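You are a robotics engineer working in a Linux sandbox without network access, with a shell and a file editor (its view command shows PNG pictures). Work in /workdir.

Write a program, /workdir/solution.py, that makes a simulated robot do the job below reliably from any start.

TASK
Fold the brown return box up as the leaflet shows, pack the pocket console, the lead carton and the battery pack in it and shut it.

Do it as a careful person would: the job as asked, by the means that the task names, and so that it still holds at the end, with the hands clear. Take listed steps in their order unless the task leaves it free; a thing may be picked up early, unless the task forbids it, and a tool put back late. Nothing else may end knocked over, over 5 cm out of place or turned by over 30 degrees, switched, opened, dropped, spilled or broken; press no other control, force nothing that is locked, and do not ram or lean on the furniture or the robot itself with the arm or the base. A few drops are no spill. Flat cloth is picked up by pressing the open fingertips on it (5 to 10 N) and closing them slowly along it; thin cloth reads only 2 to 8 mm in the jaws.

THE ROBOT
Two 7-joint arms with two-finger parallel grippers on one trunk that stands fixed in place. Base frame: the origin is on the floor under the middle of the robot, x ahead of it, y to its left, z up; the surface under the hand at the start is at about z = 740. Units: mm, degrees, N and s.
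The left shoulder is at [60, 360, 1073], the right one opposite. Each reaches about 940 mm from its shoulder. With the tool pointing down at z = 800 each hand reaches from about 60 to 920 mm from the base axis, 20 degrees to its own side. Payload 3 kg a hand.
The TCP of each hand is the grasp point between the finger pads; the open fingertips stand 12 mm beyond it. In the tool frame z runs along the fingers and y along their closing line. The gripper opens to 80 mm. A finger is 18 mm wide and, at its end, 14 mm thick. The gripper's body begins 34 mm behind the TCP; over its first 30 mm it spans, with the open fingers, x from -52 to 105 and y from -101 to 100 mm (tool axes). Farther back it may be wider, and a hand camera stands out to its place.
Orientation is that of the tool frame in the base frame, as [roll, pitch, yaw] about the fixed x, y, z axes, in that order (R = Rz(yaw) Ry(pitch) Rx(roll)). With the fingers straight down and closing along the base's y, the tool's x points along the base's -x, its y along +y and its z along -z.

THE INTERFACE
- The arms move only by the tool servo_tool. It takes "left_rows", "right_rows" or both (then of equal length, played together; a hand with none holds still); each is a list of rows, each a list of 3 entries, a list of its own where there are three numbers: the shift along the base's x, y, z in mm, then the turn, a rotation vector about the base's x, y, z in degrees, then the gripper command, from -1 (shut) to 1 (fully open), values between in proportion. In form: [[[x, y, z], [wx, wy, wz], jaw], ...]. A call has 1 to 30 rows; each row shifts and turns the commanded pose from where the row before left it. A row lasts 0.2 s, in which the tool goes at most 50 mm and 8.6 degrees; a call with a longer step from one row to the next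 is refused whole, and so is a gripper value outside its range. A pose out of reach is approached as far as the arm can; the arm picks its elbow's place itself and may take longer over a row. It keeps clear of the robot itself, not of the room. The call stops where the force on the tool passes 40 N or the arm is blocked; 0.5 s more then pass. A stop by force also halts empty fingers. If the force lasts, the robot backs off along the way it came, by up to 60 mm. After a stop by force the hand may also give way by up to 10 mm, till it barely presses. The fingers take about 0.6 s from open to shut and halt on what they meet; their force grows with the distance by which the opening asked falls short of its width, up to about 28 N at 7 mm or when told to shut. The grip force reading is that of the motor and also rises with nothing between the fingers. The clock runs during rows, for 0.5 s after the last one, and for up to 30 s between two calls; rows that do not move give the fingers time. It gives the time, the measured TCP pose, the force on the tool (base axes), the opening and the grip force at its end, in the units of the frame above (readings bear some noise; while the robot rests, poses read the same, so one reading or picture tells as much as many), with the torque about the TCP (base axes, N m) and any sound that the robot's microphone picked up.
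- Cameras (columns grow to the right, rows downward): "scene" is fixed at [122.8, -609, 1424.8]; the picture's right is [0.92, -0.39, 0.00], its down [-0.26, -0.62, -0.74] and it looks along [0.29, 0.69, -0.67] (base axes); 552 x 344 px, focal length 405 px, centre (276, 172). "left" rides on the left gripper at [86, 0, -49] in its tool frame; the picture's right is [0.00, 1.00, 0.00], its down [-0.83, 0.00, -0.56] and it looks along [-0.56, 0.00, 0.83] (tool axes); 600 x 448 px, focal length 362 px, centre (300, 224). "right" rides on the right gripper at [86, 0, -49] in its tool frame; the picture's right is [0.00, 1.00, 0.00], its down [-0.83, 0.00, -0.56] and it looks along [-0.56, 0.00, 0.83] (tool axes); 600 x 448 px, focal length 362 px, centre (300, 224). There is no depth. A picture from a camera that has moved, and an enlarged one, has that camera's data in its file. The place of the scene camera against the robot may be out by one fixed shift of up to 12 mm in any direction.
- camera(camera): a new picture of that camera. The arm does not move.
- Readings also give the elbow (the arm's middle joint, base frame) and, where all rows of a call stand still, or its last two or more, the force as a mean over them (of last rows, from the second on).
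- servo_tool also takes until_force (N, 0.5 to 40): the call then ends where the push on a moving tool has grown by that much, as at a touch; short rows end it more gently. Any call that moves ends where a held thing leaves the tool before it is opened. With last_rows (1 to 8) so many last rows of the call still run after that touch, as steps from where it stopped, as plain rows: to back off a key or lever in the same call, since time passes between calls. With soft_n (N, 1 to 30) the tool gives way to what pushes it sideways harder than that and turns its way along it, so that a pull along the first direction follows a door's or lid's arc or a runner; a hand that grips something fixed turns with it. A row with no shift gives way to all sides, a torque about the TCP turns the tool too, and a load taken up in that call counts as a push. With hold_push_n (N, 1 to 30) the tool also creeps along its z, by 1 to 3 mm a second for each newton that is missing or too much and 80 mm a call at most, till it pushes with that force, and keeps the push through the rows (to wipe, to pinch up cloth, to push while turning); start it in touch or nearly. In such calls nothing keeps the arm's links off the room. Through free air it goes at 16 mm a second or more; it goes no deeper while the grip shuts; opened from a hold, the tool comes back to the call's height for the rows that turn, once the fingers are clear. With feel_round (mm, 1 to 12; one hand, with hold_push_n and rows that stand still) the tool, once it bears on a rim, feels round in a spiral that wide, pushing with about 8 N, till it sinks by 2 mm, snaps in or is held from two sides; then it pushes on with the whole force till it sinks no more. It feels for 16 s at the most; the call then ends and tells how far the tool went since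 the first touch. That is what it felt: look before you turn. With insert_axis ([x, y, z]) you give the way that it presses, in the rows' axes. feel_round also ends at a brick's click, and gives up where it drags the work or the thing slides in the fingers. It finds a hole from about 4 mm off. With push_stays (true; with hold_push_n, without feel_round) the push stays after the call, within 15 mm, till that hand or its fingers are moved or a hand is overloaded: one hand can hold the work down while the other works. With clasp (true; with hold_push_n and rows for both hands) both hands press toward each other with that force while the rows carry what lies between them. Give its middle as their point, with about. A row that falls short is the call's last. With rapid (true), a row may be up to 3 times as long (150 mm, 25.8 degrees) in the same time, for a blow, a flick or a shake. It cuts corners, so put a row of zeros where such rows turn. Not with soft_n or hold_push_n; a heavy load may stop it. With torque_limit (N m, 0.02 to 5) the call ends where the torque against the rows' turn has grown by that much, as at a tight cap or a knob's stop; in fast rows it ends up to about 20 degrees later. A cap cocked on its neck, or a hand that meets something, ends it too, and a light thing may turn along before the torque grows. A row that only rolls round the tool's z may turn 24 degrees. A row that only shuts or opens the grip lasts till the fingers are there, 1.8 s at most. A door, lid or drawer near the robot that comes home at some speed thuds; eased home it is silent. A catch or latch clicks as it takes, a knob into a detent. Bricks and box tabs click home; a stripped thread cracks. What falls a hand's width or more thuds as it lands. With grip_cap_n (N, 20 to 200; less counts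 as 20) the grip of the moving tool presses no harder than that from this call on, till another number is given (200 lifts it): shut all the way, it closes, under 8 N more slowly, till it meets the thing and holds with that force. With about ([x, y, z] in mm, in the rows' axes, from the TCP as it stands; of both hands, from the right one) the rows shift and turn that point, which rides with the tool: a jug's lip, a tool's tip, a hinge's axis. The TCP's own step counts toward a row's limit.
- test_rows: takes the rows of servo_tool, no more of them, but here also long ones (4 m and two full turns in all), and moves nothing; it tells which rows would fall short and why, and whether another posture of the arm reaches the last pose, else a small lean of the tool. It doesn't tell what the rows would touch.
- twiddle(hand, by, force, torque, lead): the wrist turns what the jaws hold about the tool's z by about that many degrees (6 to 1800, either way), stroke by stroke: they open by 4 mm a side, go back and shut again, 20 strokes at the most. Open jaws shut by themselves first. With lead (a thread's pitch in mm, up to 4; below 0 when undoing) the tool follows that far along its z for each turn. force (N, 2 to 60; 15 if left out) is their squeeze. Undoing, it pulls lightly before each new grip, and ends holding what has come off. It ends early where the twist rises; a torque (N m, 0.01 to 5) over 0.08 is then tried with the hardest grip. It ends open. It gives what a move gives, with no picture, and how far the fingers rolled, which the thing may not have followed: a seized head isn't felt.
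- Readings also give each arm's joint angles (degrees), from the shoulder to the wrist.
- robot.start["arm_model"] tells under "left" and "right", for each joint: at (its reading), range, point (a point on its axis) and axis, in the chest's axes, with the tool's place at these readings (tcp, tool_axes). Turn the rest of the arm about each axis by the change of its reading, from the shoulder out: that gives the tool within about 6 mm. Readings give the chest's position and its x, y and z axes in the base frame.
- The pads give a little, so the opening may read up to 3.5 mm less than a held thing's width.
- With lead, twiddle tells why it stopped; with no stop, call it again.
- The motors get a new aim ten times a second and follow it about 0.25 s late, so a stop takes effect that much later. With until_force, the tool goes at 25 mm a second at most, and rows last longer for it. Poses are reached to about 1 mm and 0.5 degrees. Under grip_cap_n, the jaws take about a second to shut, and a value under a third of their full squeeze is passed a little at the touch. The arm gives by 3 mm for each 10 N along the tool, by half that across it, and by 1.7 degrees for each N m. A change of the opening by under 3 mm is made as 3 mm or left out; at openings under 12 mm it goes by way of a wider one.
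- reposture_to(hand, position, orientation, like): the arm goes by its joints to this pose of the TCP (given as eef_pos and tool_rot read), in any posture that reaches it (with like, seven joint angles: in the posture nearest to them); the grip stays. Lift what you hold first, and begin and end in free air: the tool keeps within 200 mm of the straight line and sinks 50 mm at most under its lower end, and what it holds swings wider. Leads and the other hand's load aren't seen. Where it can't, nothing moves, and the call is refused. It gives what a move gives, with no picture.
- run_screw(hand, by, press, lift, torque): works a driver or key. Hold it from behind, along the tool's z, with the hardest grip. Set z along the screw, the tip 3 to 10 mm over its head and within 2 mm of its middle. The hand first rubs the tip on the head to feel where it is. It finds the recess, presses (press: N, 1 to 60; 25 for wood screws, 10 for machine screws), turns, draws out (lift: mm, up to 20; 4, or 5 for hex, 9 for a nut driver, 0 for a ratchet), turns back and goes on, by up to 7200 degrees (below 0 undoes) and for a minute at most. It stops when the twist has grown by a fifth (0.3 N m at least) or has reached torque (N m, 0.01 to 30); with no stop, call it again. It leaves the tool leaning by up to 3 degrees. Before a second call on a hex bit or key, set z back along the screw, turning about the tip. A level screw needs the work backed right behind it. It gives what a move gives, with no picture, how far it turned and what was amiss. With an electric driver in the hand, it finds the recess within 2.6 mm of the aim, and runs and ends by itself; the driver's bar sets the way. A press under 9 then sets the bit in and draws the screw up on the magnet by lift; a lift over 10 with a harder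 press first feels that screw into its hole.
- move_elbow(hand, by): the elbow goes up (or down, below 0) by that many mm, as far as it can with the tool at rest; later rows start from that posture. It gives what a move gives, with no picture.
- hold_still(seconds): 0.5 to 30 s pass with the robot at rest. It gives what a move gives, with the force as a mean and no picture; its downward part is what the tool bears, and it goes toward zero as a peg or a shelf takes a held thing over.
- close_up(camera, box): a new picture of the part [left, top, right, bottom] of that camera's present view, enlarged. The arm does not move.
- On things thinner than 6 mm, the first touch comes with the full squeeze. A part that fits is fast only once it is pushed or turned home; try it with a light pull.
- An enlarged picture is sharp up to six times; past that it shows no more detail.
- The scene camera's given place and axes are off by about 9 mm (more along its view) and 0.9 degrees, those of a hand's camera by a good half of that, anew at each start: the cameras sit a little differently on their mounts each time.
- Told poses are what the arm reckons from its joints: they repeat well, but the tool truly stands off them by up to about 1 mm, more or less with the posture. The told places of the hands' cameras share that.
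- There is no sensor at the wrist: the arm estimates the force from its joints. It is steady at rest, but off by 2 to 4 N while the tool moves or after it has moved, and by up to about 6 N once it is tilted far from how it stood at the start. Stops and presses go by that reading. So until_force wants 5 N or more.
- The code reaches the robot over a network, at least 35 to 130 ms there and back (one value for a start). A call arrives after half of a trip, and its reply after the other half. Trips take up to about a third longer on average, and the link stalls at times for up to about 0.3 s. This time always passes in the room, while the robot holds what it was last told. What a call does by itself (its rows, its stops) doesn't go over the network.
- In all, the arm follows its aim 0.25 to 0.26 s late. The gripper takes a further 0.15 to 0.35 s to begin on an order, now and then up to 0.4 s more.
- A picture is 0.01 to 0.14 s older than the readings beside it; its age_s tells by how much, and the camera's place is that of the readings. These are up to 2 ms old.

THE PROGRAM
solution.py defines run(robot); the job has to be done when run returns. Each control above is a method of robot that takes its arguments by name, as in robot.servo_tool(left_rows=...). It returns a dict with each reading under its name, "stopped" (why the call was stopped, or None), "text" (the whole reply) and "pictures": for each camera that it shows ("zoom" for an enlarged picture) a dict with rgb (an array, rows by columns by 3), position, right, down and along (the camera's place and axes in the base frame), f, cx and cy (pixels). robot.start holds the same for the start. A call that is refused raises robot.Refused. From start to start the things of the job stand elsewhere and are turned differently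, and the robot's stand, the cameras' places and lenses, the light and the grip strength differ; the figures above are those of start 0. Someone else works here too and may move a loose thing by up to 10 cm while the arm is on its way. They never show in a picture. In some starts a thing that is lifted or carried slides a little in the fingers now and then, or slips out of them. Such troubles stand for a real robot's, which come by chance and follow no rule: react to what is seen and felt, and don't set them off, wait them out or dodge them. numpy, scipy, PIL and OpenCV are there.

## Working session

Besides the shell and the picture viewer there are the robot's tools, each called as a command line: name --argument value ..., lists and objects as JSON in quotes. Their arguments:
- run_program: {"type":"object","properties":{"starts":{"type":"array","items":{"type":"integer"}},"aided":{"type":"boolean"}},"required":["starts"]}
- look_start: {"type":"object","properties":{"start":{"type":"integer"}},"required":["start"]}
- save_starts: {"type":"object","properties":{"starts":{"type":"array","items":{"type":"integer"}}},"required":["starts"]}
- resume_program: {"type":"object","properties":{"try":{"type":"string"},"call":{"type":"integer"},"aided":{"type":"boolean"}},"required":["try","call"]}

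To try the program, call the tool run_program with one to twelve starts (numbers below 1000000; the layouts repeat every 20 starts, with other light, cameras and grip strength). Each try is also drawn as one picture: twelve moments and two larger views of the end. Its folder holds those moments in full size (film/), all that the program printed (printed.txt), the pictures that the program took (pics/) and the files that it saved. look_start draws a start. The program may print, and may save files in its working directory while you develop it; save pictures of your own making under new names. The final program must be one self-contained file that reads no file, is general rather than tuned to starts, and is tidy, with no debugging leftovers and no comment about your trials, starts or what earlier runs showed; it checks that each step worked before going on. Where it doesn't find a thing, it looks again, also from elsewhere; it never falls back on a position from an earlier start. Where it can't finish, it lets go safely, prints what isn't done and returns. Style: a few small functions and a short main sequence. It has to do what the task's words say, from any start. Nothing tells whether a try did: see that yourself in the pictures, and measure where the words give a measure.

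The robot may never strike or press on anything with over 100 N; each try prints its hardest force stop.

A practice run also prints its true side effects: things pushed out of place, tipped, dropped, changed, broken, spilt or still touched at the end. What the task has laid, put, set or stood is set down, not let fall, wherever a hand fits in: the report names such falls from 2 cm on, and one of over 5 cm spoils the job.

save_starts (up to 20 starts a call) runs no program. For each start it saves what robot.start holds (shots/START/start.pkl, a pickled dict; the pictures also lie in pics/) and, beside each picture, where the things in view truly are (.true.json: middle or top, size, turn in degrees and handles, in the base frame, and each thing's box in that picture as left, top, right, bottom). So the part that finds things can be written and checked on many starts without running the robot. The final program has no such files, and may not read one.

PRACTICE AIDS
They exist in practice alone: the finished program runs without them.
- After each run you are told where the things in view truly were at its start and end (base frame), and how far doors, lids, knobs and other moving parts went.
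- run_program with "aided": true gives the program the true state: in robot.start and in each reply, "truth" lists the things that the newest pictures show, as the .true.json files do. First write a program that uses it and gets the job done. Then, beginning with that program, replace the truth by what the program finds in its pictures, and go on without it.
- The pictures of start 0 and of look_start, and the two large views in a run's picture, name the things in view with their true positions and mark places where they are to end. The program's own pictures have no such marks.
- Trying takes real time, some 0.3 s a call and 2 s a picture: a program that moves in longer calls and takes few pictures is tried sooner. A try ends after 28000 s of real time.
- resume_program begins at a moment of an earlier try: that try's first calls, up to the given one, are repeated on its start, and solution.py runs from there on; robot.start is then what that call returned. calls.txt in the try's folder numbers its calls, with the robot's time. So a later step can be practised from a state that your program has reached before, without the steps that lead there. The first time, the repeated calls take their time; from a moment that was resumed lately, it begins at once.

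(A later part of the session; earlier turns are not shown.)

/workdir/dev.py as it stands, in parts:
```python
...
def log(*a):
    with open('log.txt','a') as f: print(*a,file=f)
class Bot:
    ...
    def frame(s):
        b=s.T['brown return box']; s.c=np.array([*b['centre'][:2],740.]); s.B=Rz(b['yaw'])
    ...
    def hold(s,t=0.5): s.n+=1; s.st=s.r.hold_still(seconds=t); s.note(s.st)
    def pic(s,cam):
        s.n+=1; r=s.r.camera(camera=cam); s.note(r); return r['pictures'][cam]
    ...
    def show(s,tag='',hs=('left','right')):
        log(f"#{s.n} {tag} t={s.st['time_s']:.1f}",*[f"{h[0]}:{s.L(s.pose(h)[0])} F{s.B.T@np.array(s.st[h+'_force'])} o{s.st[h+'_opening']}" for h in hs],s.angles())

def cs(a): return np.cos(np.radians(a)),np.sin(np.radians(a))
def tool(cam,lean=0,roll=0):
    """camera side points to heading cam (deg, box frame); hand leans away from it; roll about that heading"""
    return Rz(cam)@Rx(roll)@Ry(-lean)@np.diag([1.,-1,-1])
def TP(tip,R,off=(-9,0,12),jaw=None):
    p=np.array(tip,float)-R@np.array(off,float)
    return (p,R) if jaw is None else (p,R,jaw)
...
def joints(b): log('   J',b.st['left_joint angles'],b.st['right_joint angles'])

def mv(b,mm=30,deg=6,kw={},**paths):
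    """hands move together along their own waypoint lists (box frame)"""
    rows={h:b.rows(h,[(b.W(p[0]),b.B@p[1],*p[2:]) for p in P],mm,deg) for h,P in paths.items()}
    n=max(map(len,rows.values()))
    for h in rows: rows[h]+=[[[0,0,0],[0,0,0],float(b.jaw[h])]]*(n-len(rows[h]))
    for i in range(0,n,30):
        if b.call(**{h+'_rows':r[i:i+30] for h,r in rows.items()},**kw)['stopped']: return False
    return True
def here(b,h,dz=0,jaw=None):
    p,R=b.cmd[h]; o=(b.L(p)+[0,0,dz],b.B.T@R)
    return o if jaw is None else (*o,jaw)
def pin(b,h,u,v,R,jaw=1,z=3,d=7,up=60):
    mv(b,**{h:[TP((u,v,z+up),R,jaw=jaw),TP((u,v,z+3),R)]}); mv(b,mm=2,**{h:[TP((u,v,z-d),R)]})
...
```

```bash
cd /workdir && ls && cat dev.py && echo ------- && cat solution.py && ls runs | tail -5
```

```text
__pycache__
dev.py
l
l2
pics
pm
runs
shots
solution.py
start0
tmp
"""Development helpers (not part of the final program)."""
import numpy as np, time
from scipy.spatial.transform import Rotation as Rot
np.set_printoptions(precision=1, suppress=True, linewidth=200)
def rot(ax,a): return Rot.from_euler(ax,a,degrees=True).as_matrix()
def Rx(a): return rot('x',a)
def Ry(a): return rot('y',a)
def Rz(a): return rot('z',a)
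def R_of(rpy): return Rot.from_euler('xyz', rpy, degrees=True).as_matrix()
def rv(R): return Rot.from_matrix(R).as_rotvec(degrees=True)
DOWN=np.diag([-1.,1,-1])
SHORT={'left side':'sL','right side':'sR','left front ear':'efL','right front ear':'efR','left back ear':'ebL','right back ear':'ebR','front wall':'fw','wall top':'wt','inner wall':'iw','back wall':'bw','lid':'lid','left lid wing':'wL','right lid wing':'wR','lid flap':'fl'}
def log(*a):
    with open('log.txt','a') as f: print(*a,file=f)
class Bot:
    def __init__(s,robot):
        s.r=robot; s.st=robot.start; s.jaw={h:np.clip(s.st[h+'_opening']/40-1,-1,1) for h in('left','right')}
        s.T={}; s.note(s.st); s.t0=time.time(); s.cmd={h:s.pose(h) for h in ('left','right')}; s.n=0
    def note(s,st):
        s.seen=set()
        for t in st.get('truth',[]): s.T[t['name']]=t; s.seen.add(t['name'])
    def pose(s,h): return np.array(s.st[h+'_eef_pos']),R_of(s.st[h+'_tool_rot'])
    def frame(s):
        b=s.T['brown return box']; s.c=np.array([*b['centre'][:2],740.]); s.B=Rz(b['yaw'])
    def W(s,p): return s.c+s.B@np.array(p,float)
    def L(s,p): return s.B.T@(np.array(p)-s.c)
    def angles(s):
        b=s.T['brown return box']
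        return ' '.join(f"{v}={s.T['brown return box '+k]['now']:.0f}" for k,v in SHORT.items() if 'brown return box '+k in s.seen and abs(s.T['brown return box '+k]['now'])>.5)+f" | {b['centre']} y{b['yaw']} t{b['tilt']}"
    def call(s,**kw):
        s.st=s.r.servo_tool(**kw); s.note(s.st); s.n+=1
        for h in ('left','right'):
            if h+'_rows' in kw:
                p,R=s.cmd[h]
                for d,w,j in kw[h+'_rows']: p=p+np.array(d); R=Rot.from_rotvec(w,degrees=True).as_matrix()@R
                s.cmd[h]=s.pose(h) if s.st['stopped'] else (p,R)
                e=np.linalg.norm(s.cmd[h][0]-s.pose(h)[0])
                if e>12: log('  OFF',h,s.B.T@(s.pose(h)[0]-s.cmd[h][0]),s.st['text']); raise SystemExit
        for l in s.st['text'].split('\n'):
            if not l.startswith(('left','right','chest','time_s','stops so far')) and 'as much as was asked' not in l: log('  TXT',l[:200])
        if s.st['stopped'] and 'until_force' not in kw:
            s.show('STOPPED'); s.cmd={h:s.pose(h) for h in s.cmd}
            if 'held thing' not in str(s.st['stopped']): raise SystemExit
        return s.st
    def hold(s,t=0.5): s.n+=1; s.st=s.r.hold_still(seconds=t); s.note(s.st)
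    def pic(s,cam):
        s.n+=1; r=s.r.camera(camera=cam); s.note(r); return r['pictures'][cam]
    def rows(s,h,pts,mm,deg):
        p0,R0=s.cmd[h]; out=[]
        for pt in pts:
            p,R=np.array(pt[0],float),pt[1]
            if len(pt)>2: s.jaw[h]=pt[2]
            d=p-p0; w=rv(R@R0.T); n=int(max(np.linalg.norm(d)/mm,np.linalg.norm(w)/deg))+1
            out+=[[list(d/n),list(w/n),float(s.jaw[h])]]*n; p0,R0=p,R
        return out
    def go(s,h,pts,mm=30,deg=6,**kw):
        rows=s.rows(h,pts,mm,deg)
        for i in range(0,len(rows),30):
            if s.call(**{h+'_rows':rows[i:i+30]},**kw)['stopped']: return False
        return True
    def gob(s,h,pts,**kw): return s.go(h,[(s.W(p[0]),s.B@p[1],*p[2:]) for p in pts],**kw)
    def show(s,tag='',hs=('left','right')):
        log(f"#{s.n} {tag} t={s.st['time_s']:.1f}",*[f"{h[0]}:{s.L(s.pose(h)[0])} F{s.B.T@np.array(s.st[h+'_force'])} o{s.st[h+'_opening']}" for h in hs],s.angles())

def cs(a): return np.cos(np.radians(a)),np.sin(np.radians(a))
def tool(cam,lean=0,roll=0):
    """camera side points to heading cam (deg, box frame); hand leans away from it; roll about that heading"""
    return Rz(cam)@Rx(roll)@Ry(-lean)@np.diag([1.,-1,-1])
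def TP(tip,R,off=(-9,0,12),jaw=None):
    p=np.array(tip,float)-R@np.array(off,float)
    return (p,R) if jaw is None else (p,R,jaw)
def both(b,paths,mm=30,deg=6,**kw):
    """paths: hand -> equally long lists of (p,R[,jaw]) in the box frame"""
    cur=dict(b.cmd); rows={h:[] for h in paths}
    for k in range(len(next(iter(paths.values())))):
        seg={}
        for h,P in paths.items():
            p,R=b.W(P[k][0]),b.B@P[k][1]
            if len(P[k])>2: b.jaw[h]=P[k][2]
            seg[h]=(p-cur[h][0],rv(R@cur[h][1].T)); cur[h]=(p,R)
        n=max(int(max(np.linalg.norm(d)/mm,np.linalg.norm(w)/deg))+1 for d,w in seg.values())
        for h,(d,w) in seg.items(): rows[h]+=[[list(d/n),list(w/n),float(b.jaw[h])]]*n
    n=len(next(iter(rows.values())))
    for i in range(0,n,30): b.call(**{h+'_rows':r[i:i+30] for h,r in rows.items()},**kw)
def touch(b,h,depth=15):
    p,R=b.cmd[h]; b.go(h,[(p-[0,0,depth],R)],mm=2,until_force=5)
    q=b.pose(h)[0]; b.cmd[h]=(np.array([p[0],p[1],q[2]]),R)
def press(b,h,d=7): p,R=b.cmd[h]; b.go(h,[(p-[0,0,d],R)],mm=2)
def joints(b): log('   J',b.st['left_joint angles'],b.st['right_joint angles'])

def mv(b,mm=30,deg=6,kw={},**paths):
    """hands move together along their own waypoint lists (box frame)"""
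    rows={h:b.rows(h,[(b.W(p[0]),b.B@p[1],*p[2:]) for p in P],mm,deg) for h,P in paths.items()}
    n=max(map(len,rows.values()))
    for h in rows: rows[h]+=[[[0,0,0],[0,0,0],float(b.jaw[h])]]*(n-len(rows[h]))
    for i in range(0,n,30):
        if b.call(**{h+'_rows':r[i:i+30] for h,r in rows.items()},**kw)['stopped']: return False
    return True
def here(b,h,dz=0,jaw=None):
    p,R=b.cmd[h]; o=(b.L(p)+[0,0,dz],b.B.T@R)
    return o if jaw is None else (*o,jaw)
def pin(b,h,u,v,R,jaw=1,z=3,d=7,up=60):
    mv(b,**{h:[TP((u,v,z+up),R,jaw=jaw),TP((u,v,z+3),R)]}); mv(b,mm=2,**{h:[TP((u,v,z-d),R)]})
def unpin(b,h,up=70): mv(b,mm=20,**{h:[here(b,h,up)]})
class Fold:
    def __init__(s,at,out,L,R,gap=0):
        s.at=np.array([*at,0.]); s.e=np.array([*cs(out),0.]); s.L=L; s.R=R
        s.off=np.array([-9,-np.sign(R[:,1]@s.e)*(14+gap/2),12]); s.jaw=gap/40-1
        if abs(R[:,1]@s.e)<.5: s.off=np.array([-9*np.sign(R[:,0]@s.e),0,12])
    def pad(s):
        s.R=Rot.from_rotvec(np.cross([0,0,1],s.e)*2.5,degrees=True).as_matrix()@s.R; s.off[1]=np.sign(s.R[:,1]@s.e)*40; s.jaw=1; return s
    def P(s,r,z): return TP(s.at+s.e*r+[0,0,z],s.R,s.off,s.jaw)
    def edge(s,a,d): c,n=cs(a); return s.P((s.L-d)*c+1.3*n,1.5+(s.L-d)*n-1.3*c)
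    def tip(s,a):
        c,n=cs(a)
        if a<=90: return s.P(s.L*c+1.5*n,max(1,1.5+s.L*n-1.5*c-10))
        return s.P((s.L-10)*c+1.5*n,1.5+(s.L-10)*n-1.5*c)
    def arc(s,a,d): c,n=cs(a); return s.P((s.L-d)*c+1.5*n,1.5+(s.L-d)*n-1.5*c)
def F(b,h): return b.B.T@np.array(b.st[h+'_force'])
def lift(b,h,f,top=40,end=60,cam=None,want=6.5):
    mv(b,**{h:[f.P(f.L+9,60),f.P(f.L+9,5)]})
    mv(b,mm=3,**{h:[f.P(f.L+8,0),f.P(f.L+4,0)]}); f0=F(b,h)@f.e; d=3
    while d<13:
        mv(b,mm=3,**{h:[f.P(f.L-d,-.5)]})
        if F(b,h)@f.e-f0>want: break
        d+=2
    b.show(f'preload{d} {f0:.1f}')
    for a in range(10,top+1,10):
        mv(b,mm=2.5,**{h:[f.arc(a-5,d),f.arc(a,d)]})
        if cam: b.pic(cam)
        b.show(f'lifted{a}',[h])
    mv(b,mm=10,**{h:[f.P(f.L+8,f.L*cs(top)[1]-5),f.P(f.L+8,1)]})
    if cam: b.pic(cam)
    b.show('released',[h])
    mv(b,mm=5,**{h:[f.arc(a,7) for a in np.arange(1,end+2,10)]}); b.show('raised',[h])
def ear_pose(su,sv,a,jaw,dz=0,lean=2):
    c,n=cs(lean); out=np.array([su*c,0,-n]); up=np.array([su*n,0,c]); c,n=cs(a)
    d=c*np.array([0,sv,0])-n*out; x=su*d
    return np.array([su*96.5,sv*73,1.5])+up*(36.5+dz)+d*45,np.column_stack([x,np.cross(-up,x),-up]),jaw
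def ear(b,h,su,sv,peak=142,wait=4,cam='scene',a0=-12):
    E=lambda a,j,dz=0:ear_pose(su,sv,a,j,dz)
    mv(b,deg=8,**{h:[E(a0,0,50),E(a0,0)]})
    mv(b,**{h:[E(a0,-1)]})
    mv(b,deg=8,**{h:[E(a,-1) for a in np.linspace(a0,peak,11)]})
    if wait: b.hold(wait)
    mv(b,deg=8,**{h:[E(a,-1) for a in np.linspace(peak,86,5)]})
    mv(b,**{h:[E(86,-.4)]}); mv(b,**{h:[E(86,-.4,50)]}); b.pic(cam); b.show('rest',[h])
def roll_front(b,U=-15,pinned=False):
    H=tool(-90,45)
    def A(v,z,roll,w,u=U): return TP((u,v,z),tool(180,0,-roll),(0,w/2+14,12),w/40-1)
    def B(v,z,roll,w,u=U): return TP((u,v,z),tool(180,0,-roll),(0,-w/2,12),w/40-1)
    def arc(a,r,roll=0,w=36): c,n=cs(a); return A(-76.5-r*c,r*n,roll,w)
    mv(b,right=[A(-196,90,0,36),A(-196,5,0,36)],left=[TP((0,110,40),H,jaw=-.3),TP((0,62,6),H)])
    mv(b,mm=2,left=[TP((0,62,-4),H)]); b.pic('scene'); b.show('pinned'); f0=F(b,'right')[1]
    mv(b,mm=3,right=[A(-192,-1,0,36),A(-187,-1,0,36)]); b.show('low',['right']); d=4
    while d<13:
        mv(b,mm=3,right=[A(-183+d,-.5,0,36)]); b.show(f'preload{d}',['right'])
        if f0-F(b,'right')[1]>6: break
        d+=2
    mv(b,mm=3,right=[arc(a,106.5-d-r) for a,r in ((5,0),(10,1),(15,2),(20,3),(30,7))]); b.pic('scene'); b.show('lift',['right'])
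    mv(b,mm=10,right=[A(-192,35,0,36),A(-192,2,0,36)]); b.pic('scene'); b.show('rest',['right'])
    for P in [[arc(1,103),arc(10,100),arc(20,97)],[arc(30,92,5),arc(40,89,12),arc(55,86,20),arc(70,84,25)],[arc(85,83,28,50),arc(100,83,30,56)],[arc(112,83,32,56)],[arc(120,83,33,56)]]+[[p] for p in (B(-79,40,33,40),B(-78,35,24,38),B(-78,32,16,36),B(-78,28,8,34),B(-78,16,0,34),B(-78,16,0,22),B(-78,16,0,14))]:
        mv(b,mm=6,deg=3,right=P); b.pic('scene'); b.show('roll',['right'])
    mv(b,right=[(*B(-78,16,0,10)[:2],-1)]); b.pic('scene'); b.show('shut')
def chain(bw,lid,fl=None,s=143,r=20):
    """point on the outer face of the lid (s from its hinge) or of the flap (r from its hinge)"""
    p=np.array([76.5,1.5])+51*np.array(cs(bw))+s*np.array(cs(bw+lid)); a=bw+lid
    if fl is not None: a+=fl; p=p+r*np.array(cs(a))
    return p+1.5*np.array(cs(a-90))
-------
import sys; sys.path.insert(0,'/workdir')
from dev import *
def run(robot):
    b=Bot(robot); b.pic('scene'); b.frame(); b.show('start')
    def Lp(p,lean,jaw=0): return TP((0,*p),tool(-90,lean),(9,0,12),jaw)
    mv(b,right=[here(b,'right',30),TP((0,-74,150),tool(90,40)),TP((0,-74,100),tool(90,60))]); pin(b,'right',0,-74,tool(90,60),jaw=.5,z=54,d=7,up=30); b.show('pinned')
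    mv(b,left=[here(b,'left',20),Lp((320,110),40),Lp((310,18),40)])
    mv(b,mm=5,left=[Lp(chain(0,0,80),40)]); b.pic('scene'); b.show('touch')
    for A in ((5,10,15),(20,30),(40,50),(60,70),(80,86),(90,)):
        mv(b,mm=10,deg=4,left=[Lp(chain(a,min(a/2,10),80),40-a*.6) for a in A]); b.pic('scene'); b.show(f'bw{A[-1]}')
    b.hold(5); b.pic('scene'); b.show('held')
    mv(b,mm=15,deg=5,left=[Lp(chain(a,10,r,r=25),40-a*.6) for a,r in ((80,75),(70,70),(60,60),(50,50))]+[Lp((260,200),30)]); b.pic('scene'); b.show('rest')
    mv(b,left=[Lp((260,120),70),Lp(chain(40,0,s=60),70)]); b.pic('scene'); b.show('behind')
    for A in (((55,5,70),(70,5,66)),((80,8,62),(90,10,55)),((91,25,42),),((91,35,35),),((91,45,26),),((91,55,16),),((91,65,8),)):
        mv(b,mm=6,deg=3,left=[Lp(chain(w,l,s=60),e) for w,l,e in A]); b.pic('scene'); b.show(f'close{A[-1]}')
    joints(b); b.pic('left'); b.pic('right')
038_start5
039_start5
040_start5
041_start5
042_start5
```

```bash
cd /workdir && ls runs/042_start5 runs/042_start5/* | head -60; cat l l2 pm; ls tmp; cat shots/5/pics/*scene*.true.json | head -c 3500
```

```text
runs/042_start5/calls.txt
runs/042_start5/film.png
runs/042_start5/log.txt
runs/042_start5/printed.txt
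runs/042_start5/solution.py

runs/042_start5:
calls.txt
film
film.png
log.txt
pics
printed.txt
solution.py

runs/042_start5/film:
00_443s.png
01_467s.png
02_467s.png
03_474s.png
04_486s.png
05_489s.png
06_489s.png
07_491s.png
08_493s.png
09_496s.png
10_496s.png
11_497s.png

runs/042_start5/pics:
372_right.json
372_right.png
373_scene.json
373_scene.png
379_scene.json
379_scene.png
381_scene.json
381_scene.png
383_scene.json
383_scene.png
385_scene.json
385_scene.png
387_scene.json
387_scene.png
#!/bin/bash
d=$(ls -d /workdir/runs/* | tail -1); echo $d; cut -c1-${1:-220} $d/log.txt
#!/bin/bash
./l ${1:-260} | sed -E 's/ (sL|sR|ef.|eb.|fw|wt|iw)=[-0-9]+//g'
#!/bin/bash
# montage of the last N pictures of the newest run
d=$(ls -d /workdir/runs/* | tail -1); python3 /workdir/tmp/mont.py /workdir/tmp/m.png ${2:-2} ${3:-1} $(ls $d/pics/*.png | tail -${1:-4})
geo.py
lay.py
lay2.py
m.png
m2.png
mont.py
o.png
ortho.py
scenes0.png
scenes1.png
{"time_s": 0.0, "things": [{"name": "brown return box", "centre": [469.0, 63.0, 741.0], "size": [193.0, 153.0, 3.0], "yaw": -12.0, "tilt": 0, "foot_top_z": [740.0, 743.0], "box": [239, 153, 347, 230]}, {"name": "pocket console", "centre": [431.0, -269.0, 757.0], "size": [112.0, 54.0, 18.0], "yaw": -72.0, "tilt": 0, "foot_top_z": [748.0, 766.0], "box": [353, 99, 376, 130]}, {"name": "brown return box inside", "top": [469.0, 65.0, 743.0], "size": [166.0, 116.0], "yaw": -12.0}, {"name": "lead carton", "centre": [518.0, -245.0, 758.0], "size": [85.0, 42.0, 20.0], "yaw": -79.0, "tilt": 0, "foot_top_z": [748.0, 768.0], "box": [321, 96, 343, 122]}, {"name": "battery pack", "centre": [600.0, -223.0, 756.0], "size": [58.0, 44.0, 17.0], "yaw": -69.0, "tilt": 0, "foot_top_z": [748.0, 765.0], "box": [293, 95, 311, 113]}, {"name": "order board", "centre":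 [508.0, -248.0, 744.0], "size": [150.0, 280.0, 8.0], "yaw": -75.0, "tilt": 0, "foot_top_z": [740.0, 748.0], "box": [280, 90, 389, 140]}, {"name": "brown return box front wall", "centre": [448.0, -37.0, 741.0], "moves": "turns", "axis": [-0.98, 0.21, 0.0], "pivot": [453.0, -12.0, 741.0], "now": -0.0, "shut_open": [90.0, 0.0], "box": [284, 143, 360, 192]}, {"name": "brown return box back wall", "centre": [491.0, 163.0, 741.0], "moves": "turns", "axis": [0.98, -0.21, 0.0], "pivot": [485.0, 138.0, 741.0], "now": -0.0, "shut_open": [90.0, 0.0], "box": [222, 185, 303, 245]}, {"name": "brown return box right side", "centre": [589.0, 38.0, 741.0], "moves": "turns", "axis": [-0.21, -0.98, 0.0], "pivot": [563.0, 43.0, 741.0], "now": 0.0, "shut_open": [90.0, 0.0], "box": [225, 144, 283, 184]}, {"name": "brown return box wall top", "centre": [442.0, -65.0, 741.0], "moves": "turns", "axis": [-0.98, 0.21, 0.0], "pivot": [442.0, -61.0, 741.0], "now": -0.0, "shut_open": [90.0, 0.0], "box": [298, 143, 360, 179]}, {"name": "brown return box left side", "centre": [350.0, 89.0, 741.0], "moves": "turns", "axis": [0.21, 0.98, 0.0], "pivot": [375.0, 84.0, 741.0], "now": 0.0, "shut_open": [90.0, 0.0], "box": [304, 192, 364, 243]}, {"name": "brown return box right front ear", "centre": [567.0, -62.0, 741.0], "handles": [[558.0, -84.0, 741.0]], "moves": "turns", "axis": [-0.98, 0.21, 0.0], "pivot": [574.0, -34.0, 741.0], "now": -0.0, "shut_open": [90.0, 0.0], "box": [269, 135, 298, 153]}, {"name": "brown return box right back ear", "centre": [610.0, 137.0, 741.0], "handles": [[610.0, 160.0, 741.0]], "moves": "turns", "axis": [0.98, -0.21, 0.0], "pivot": [604.0, 109.0, 741.0], "now": 0.0, "shut_open": [90.0, 0.0], "box": [210, 174, 239, 197]}, {"name": "brown return box inner wall", "centre": [436.0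, -93.0, 741.0], "handles": [[432.0, -109.0, 741.0]], "moves": "turns", "axis": [-0.98, 0.21, 0.0], "pivot": [441.0, -68.0, 741.0], "now": -0.0, "shut_open": [90.0, 0.0], "box": [300, 134, 371, 178]}, {"name": "brown return box left front ear", "centre": [328.0, -11.0, 741.0], "handles": [[334.0, -36.0, 741.0]], "moves": "turns", "axis": [-0.98, 0.21, 0.0], "pivot": [334.0, 17.0, 741.0], "now": -0.0, "shut_open": [90.0, 0.0], "box": [347, 179, 375, 203]}, {"name": "brown return box left back ear", "centre": [371.0, 188.0, 741.0], "handles": [[386.0, 208.0, 741.0]], "moves": "turns", "axis": [0.98, -0.21, 0.0], "pivot": [364.0, 161.0, 741.0], "now": 0.0, "shut_open": [90.0, 0.0], "box": [287, 230, 322, 257]}]}
```

View /workdir/start0/pics/000_scene.png

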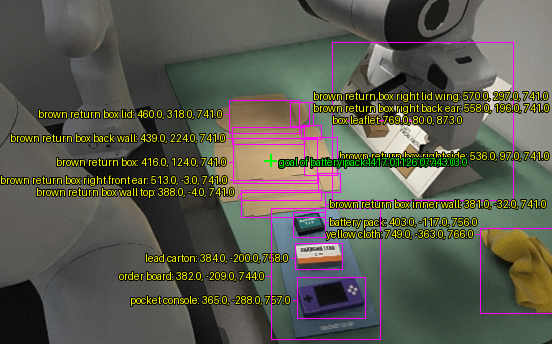

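View /workdir/runs/042_start5/film.png

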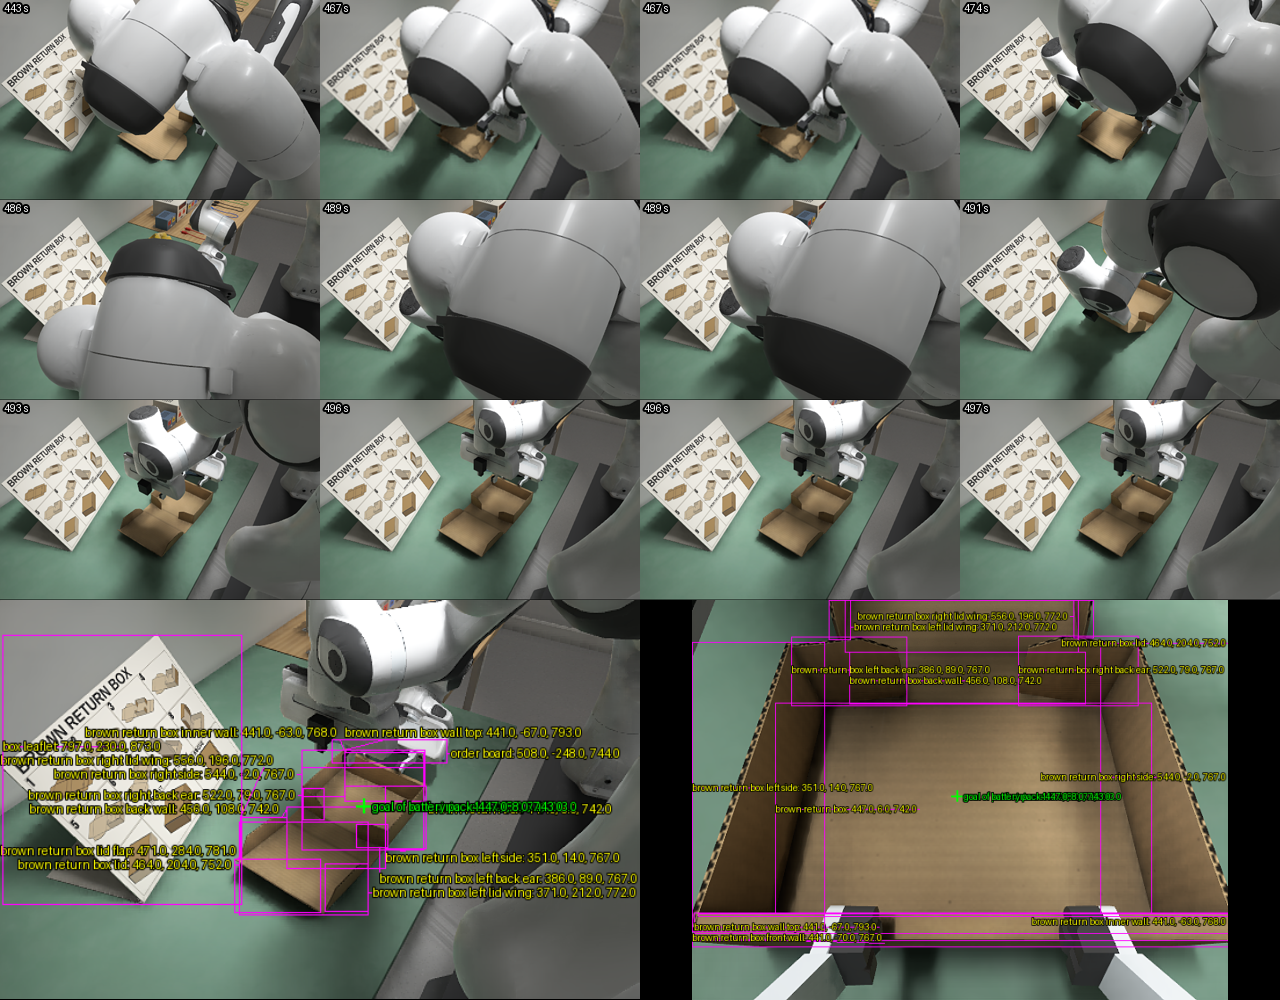

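```bash
cd /workdir && ./l2; cat runs/041_start5/solution.py; cut -c1-200 runs/041_start5/log.txt | tail -30; ls tmp pics runs/00[1-4]*/pics | head -60
```

```text
/workdir/runs/042_start5
#1 start t=473.7 l:[ 91.6 211.8 120.3] F[ 0.5  2.  -1.4] o39.8 r:[-135.8  197.9  125.1] F[-0.1  1.9  2.3] o0.0 wL=85 wR=90 fl=53 | [447.0, 5.0, 742.0] y-5.0 t0
#4 pinned t=481.0 l:[ 91.5 211.9 120.5] F[-0.7  1.2 -0.8] o39.8 r:[  2.2 -79.9  67.3] F[ 1.4  0.  24.3] o59.9 wL=85 wR=90 fl=53 | [447.0, 5.0, 741.0] y-5.0 t0
#7 touch t=486.0 l:[  0.6 290.4  24.5] F[-1.   1.8 -1.5] o39.8 r:[  1.7 -81.   67.1] F[ 2.8 -0.3 23.2] o60.2 bw=2 lid=2 wL=85 wR=90 fl=54 | [447.0, 5.0, 741.0] y-5.0 t0
#9 bw15 t=488.6 l:[  0.  269.2  95.4] F[ 0.2  3.8 -2.2] o39.8 r:[  1.7 -81.2  67.1] F[ 0.5 -1.8 24.6] o60.2 bw=14 lid=14 wL=85 wR=90 fl=54 | [447.0, 5.0, 742.0] y-5.0 t0
#11 bw30 t=490.9 l:[  0.2 234.4 144.7] F[-1.   2.3 -1.7] o39.8 r:[  1.7 -80.9  67.1] F[ 2.  -0.8 22.9] o60.2 bw=13 lid=29 wL=85 wR=90 fl=73 | [447.0, 5.0, 742.0] y-5.0 t0
#13 bw50 t=493.3 l:[  0.  177.5 188.9] F[ 0.3  0.7 -0.6] o39.8 r:[  1.7 -80.5  67.1] F[ 2.5  0.  22.1] o59.9 lid=8 wL=85 wR=90 fl=53 | [447.0, 6.0, 742.0] y-5.0 t0
#15 bw70 t=495.9 l:[  1.7 110.6 210.6] F[ 0.6  1.2 -0.1] o39.8 r:[  1.7 -80.6  67.1] F[ 1.4  0.7 22.4] o59.9 lid=8 wL=85 wR=90 fl=53 | [447.0, 6.0, 742.0] y-5.0 t0
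  OFF left [ 1.4 58.9 -0.2] time_s: 496.9
left_eef_pos: [458.0, 115.0, 950.8]
left_tool_rot: [179.7, 1.4, -95.6]
left_force: [0.8, 1.2, -0.2]
left_ft_torque: [-0.04, 0.19, -0.03]
left_opening: 39.8
left_finger_force: 0.1
left_joint angles: [-132.2, 2.8, 164.1, 141.3, -2.8, 42.4, 118.4]
left_elbow: [119.1, 328.0, 1393.0]
left hand out of reach, approached as far as the arm can: row 1 (row 1: joint 3, 7 at its end (1 is at the shoulder); short by 10.0 mm and 2.0 degrees)
right_eef_pos: [441.7, -75.4, 807.1]
right_tool_rot: [-180.0, -60.7, 85.2]
right_force: [1.7, 0.2, 22.5]
right_ft_torque: [-0.36, 0.12, -0.11]
right_opening: 59.9
right_finger_force: 0.6
right_joint angles: [33.7, 23.1, -10.3, 142.7, 110.7, 58.2, 17.3]
right_elbow: [234.1, -262.0, 1332.1]
left joints allow a turn about the tool's z of: [320.0, 0.0]
chest position: [-0.3, -0.0, 1073.0]
chest axes: [[1.0, 0.0, 0.0003], [0.0, 1.0, 0.0], [-0.0003, 0.0, 1.0]]
import sys; sys.path.insert(0,'/workdir')
from dev import *
RL=tool(-90,30); RR=tool(90,30)
def run(robot):
    b=Bot(robot); b.pic('scene'); b.frame(); b.show('start')
    fL=Fold((-91.5,195),180,45,RR); H=tool(-90,20)
    G=lambda z,j:TP((91.5,210,z),H,(0,0,0),j)
    mv(b,left=[G(100,0),G(33,0)],right=[fL.P(56,110)]); mv(b,left=[G(33,-1)]); mv(b,mm=2,left=[G(28,-1)]); b.pic('scene'); b.show('holding')
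    mv(b,mm=15,right=[fL.P(56,60),fL.P(56,2)])
    for A in (np.arange(5,61,11),np.arange(70,121,10),np.arange(130,151,10)):
        mv(b,mm=6,right=[fL.arc(a,9) for a in A]); b.pic('scene'); b.show(f'near{A[-1]}')
    b.hold(5); b.pic('scene'); b.show('held')
    A=np.arange(140,69,-10); mv(b,mm=10,right=[fL.arc(a,9) for a in A])
    mv(b,right=[fL.P(30,110)],left=[G(33,-1)]); mv(b,left=[G(33,0)]); mv(b,left=[G(120,0)]); b.pic('scene'); b.pic('left'); b.pic('right'); b.show('rest'); joints(b)
#1 start t=442.9 l:[ 95.7 217.  117. ] F[ 0.7 -0.6  0.5] o19.6 r:[-173.1  176.6  123.6] F[0.3 2.1 2.8] o0.0 ebL=80 wL=18 wR=99 fl=53 | [447.0, 6.0, 742.0] y-5.0 t0
#5 holding t=450.1 l:[ 92.  210.8  33.3] F[-4.2  1.2 13.3] o2.8 r:[-162.1  196.6  125. ] F[-1.1  0.3  2.2] o0.0 ebL=80 wL=18 wR=90 fl=53 | [447.0, 5.0, 742.0] y-5.0 t0
#8 near60 t=456.0 l:[ 93.8 211.3  33.4] F[ 0.8  1.5 11.5] o2.8 r:[-126.7  197.2   46.9] F[-5.4 -0.5  2.6] o0.0 iw=95 wL=56 wR=92 fl=53 | [449.0, 6.0, 744.0] y-5.0 t2
#10 near120 t=459.2 l:[ 93.9 211.3  33.4] F[ 1.2  1.4 11.4] o2.8 r:[-91.  196.9  48. ] F[-2.4  1.5  2.2] o0.0 wL=114 wR=91 fl=53 | [450.0, 5.0, 743.0] y-5.0 t1
#12 near150 t=461.2 l:[ 93.9 211.3  33.4] F[ 0.8  1.  11.6] o2.8 r:[-77.4 197.2  35.9] F[-4.1  1.   1.5] o0.0 wL=144 wR=91 fl=53 | [450.0, 5.0, 743.0] y-5.0 t1
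#14 held t=467.1 l:[ 93.9 211.3  33.4] F[ 1.3  1.  11. ] o2.8 r:[-77.1 197.2  35.8] F[-4.   1.3  1.5] o0.0 wL=145 wR=91 fl=53 | [450.0, 5.0, 743.0] y-5.0 t1
#21 rest t=473.2 l:[ 92.4 211.1 120.6] F[ 0.1  2.2 -1.2] o39.8 r:[-135.7  196.7  124.9] F[-0.   2.6  2.4] o0.0 ebL=80 wL=85 wR=90 fl=53 | [450.0, 5.0, 743.0] y-5.0 t1
   J [-42.7, 26.8, 53.8, 135.6, -3.2, 26.7, 95.6] [67.1, 27.5, 2.7, 120.3, 64.4, 7.3, 101.8]
pics:

runs/002_start1/pics:
000_left.json
000_left.png
000_right.json
000_right.png
000_scene.json
000_scene.png

runs/003_start0/pics:
000_left.json
000_left.png
000_right.json
000_right.png
000_scene.json
000_scene.png
003_left.json
003_left.png
004_zoom.json
004_zoom.png
005_zoom.json
005_zoom.png
006_zoom.json
006_zoom.png
009_left.json
009_left.png
011_left.json
011_left.png
012_zoom.json
012_zoom.png
013_zoom.json
013_zoom.png
014_zoom.json
014_zoom.png
015_zoom.json
015_zoom.png
016_scene.json
016_scene.png

runs/004_start0/pics:
000_left.json
000_left.png
000_right.json
000_right.png
000_scene.json
000_scene.png
008_zoom.json
008_zoom.png
009_zoom.json
009_zoom.png
010_zoom.json
010_zoom.png
011_zoom.json
011_zoom.png
012_zoom.json
012_zoom.png
013_zoom.json
013_zoom.png
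014_zoom.json
```

```bash
cd /workdir && cat > solution.py <<'EOF'
import sys; sys.path.insert(0,'/workdir')
from dev import *
def flap_pose(bw,lid,roll,jaw,r=30,u=0):
    p=np.array([76.5,1.5])+51*np.array(cs(bw))+143*np.array(cs(bw+lid))+r*np.array(cs(90-roll))
    return np.array([u,*p]),tool(180,0,roll),jaw
def run(robot):
    b=Bot(robot); b.pic('scene'); b.frame(); b.show('start')
    mv(b,right=[here(b,'right',30),TP((0,-74,150),tool(90,40)),TP((0,-74,100),tool(90,60))]); pin(b,'right',0,-74,tool(90,60),jaw=.5,z=54,d=7,up=30); b.show('pinned')
    p0=flap_pose(0,0,37,0)[0]; R=tool(180,0,20)
    mv(b,left=[(p0+[0,25,90],R,-.3),(p0+[0,12,30],R,-.3)]); mv(b,mm=10,left=[(p0+[0,0,2],R,-.3)]); b.pic('scene'); b.show('astride')
    mv(b,left=[flap_pose(0,0,22,-1)]); b.hold(.5); b.pic('scene'); b.show('pinched')
    for A in ((5,10,15),(20,30),(40,50),(60,70),(80,86),(91,)):
        mv(b,mm=10,deg=4,left=[flap_pose(a,8*min(a/30,1),22-a*.55,-1) for a in A]); b.pic('scene'); b.show(f'bw{A[-1]}')
    b.hold(5); b.pic('scene'); b.show('held'); joints(b)
    mv(b,mm=15,deg=5,left=[flap_pose(a,4,22-a*.6,-1) for a in (80,70,60,50)]); b.show('back')
    mv(b,left=[here(b,'left',0,0)]); mv(b,left=[here(b,'left',60,0)]); b.pic('scene'); b.show('rest')
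    mv(b,right=[here(b,'right',60)]); b.pic('scene'); b.pic('left'); b.pic('right'); b.show('end'); joints(b)
    for k in ('pocket console','lead carton','battery pack','order board'): log(b.T.get(k))
EOF
```

```text
(no output)
```

resume_program --try "runs/041_start5" --call 315 --aided true

```text
start 5: the program ran to its end; ended at 517 s after 32 calls; force stops 0; side effects: none; picture: runs/043_start5/film.png
truly, at the start (base frame, mm): brown return box middle [469.0, 63.0, 741.0], turned -12.0 degrees; pocket console middle [431.0, -269.0, 757.0], turned -72.0 degrees; brown return box inside top [469.0, 65.0, 743.0], turned -12.0 degrees; lead carton middle [518.0, -245.0, 758.0], turned -79.0 degrees; battery pack middle [600.0, -223.0, 756.0], turned -69.0 degrees; order board middle [508.0, -248.0, 744.0], turned -75.0 degrees; brown return box front wall middle [448.0, -37.0, 741.0], turned to -0.0 degrees (shut 90.0, open 0.0); brown return box back wall middle [491.0, 163.0, 741.0], turned to -0.0 degrees (shut 90.0, open 0.0); brown return box right side middle [589.0, 38.0, 741.0], turned to 0.0 degrees (shut 90.0, open 0.0); brown return box wall top middle [442.0, -65.0, 741.0], turned to -0.0 degrees (shut 90.0, open 0.0); brown return box left side middle [350.0, 89.0, 741.0], turned to 0.0 degrees (shut 90.0, open 0.0); brown return box right front ear middle [567.0, -62.0, 741.0], turned to -0.0 degrees (shut 90.0, open 0.0); brown return box right back ear middle [610.0, 137.0, 741.0], turned to 0.0 degrees (shut 90.0, open 0.0); brown return box inner wall middle [436.0, -93.0, 741.0], turned to -0.0 degrees (shut 90.0, open 0.0); brown return box left front ear middle [328.0, -11.0, 741.0], turned to -0.0 degrees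 (shut 90.0, open 0.0); brown return box left back ear middle [371.0, 188.0, 741.0], turned to 0.0 degrees (shut 90.0, open 0.0)
truly, at the end (base frame, mm): brown return box middle [447.0, 15.0, 741.0], turned -5.0 degrees; brown return box inside top [447.0, 17.0, 743.0], turned -5.0 degrees; battery pack middle [600.0, -223.0, 756.0], turned -69.0 degrees; brown return box wall top middle [440.0, -58.0, 793.0], turned to 83.9 degrees (shut 90.0, open 0.0); brown return box front wall middle [440.0, -61.0, 767.0], turned to 89.5 degrees (shut 90.0, open 0.0); brown return box inner wall middle [440.0, -54.0, 768.0], turned to 95.3 degrees (shut 90.0, open 0.0); brown return box lid flap middle [467.0, 240.0, 876.0], turned to 27.3 degrees (shut 90.0, open 0.0); brown return box right side middle [543.0, 7.0, 767.0], turned to 89.0 degrees (shut 90.0, open 0.0); brown return box left side middle [350.0, 24.0, 767.0], turned to 89.3 degrees (shut 90.0, open 0.0); brown return box lid middle [463.0, 189.0, 802.0], turned to 42.9 degrees (shut 90.0, open 0.0); brown return box right lid wing middle [553.0, 168.0, 817.0], turned to 90.0 degrees (shut 90.0, open 0.0); brown return box left lid wing middle [368.0, 184.0, 817.0], turned to 84.7 degrees (shut 90.0, open 0.0); brown return box right back ear middle [522.0, 87.0, 767.0], turned to 80.3 degrees (shut 90.0, open 0.0); brown return box left back ear middle [385.0, 99.0, 767.0], turned to 81.2 degrees (shut 90.0, open 0.0); order board middle [508.0, -248.0, 744.0], turned -75.0 degrees; brown return box back wall middle [456.0, 117.0, 744.0], turned to 6.5 degrees (shut 90.0, open 0.0)
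truly, parts that move: brown return box front wall turns from 90 (shut) to 0 (open) degrees: -0 at the start, -0.1 to 90.6 on the way, 89.5 at the end; brown return box back wall turns from 90 (shut) to 0 (open) degrees: -0 at the start, -1.2 to 20.4 on the way, 6.5 at the end; brown return box right side turns from 90 (shut) to 0 (open) degrees: 0 at the start, 0 to 148.7 on the way, 89 at the end; brown return box wall top turns from 90 (shut) to 0 (open) degrees: -0 at the start, -0.1 to 96.3 on the way, 83.9 at the end; brown return box left side turns from 90 (shut) to 0 (open) degrees: 0 at the start, 0 to 150.9 on the way, 89.3 at the end; brown return box right front ear turns from 90 (shut) to 0 (open) degrees: -0 at the start, -29.7 to 141.8 on the way, 89.6 at the end; brown return box right back ear turns from 90 (shut) to 0 (open) degrees: 0 at the start, -30.2 to 142.6 on the way, 80.3 at the end; brown return box inner wall turns from 90 (shut) to 0 (open) degrees: -0 at the start, -0.4 to 109.9 on the way, 95.3 at the end
```

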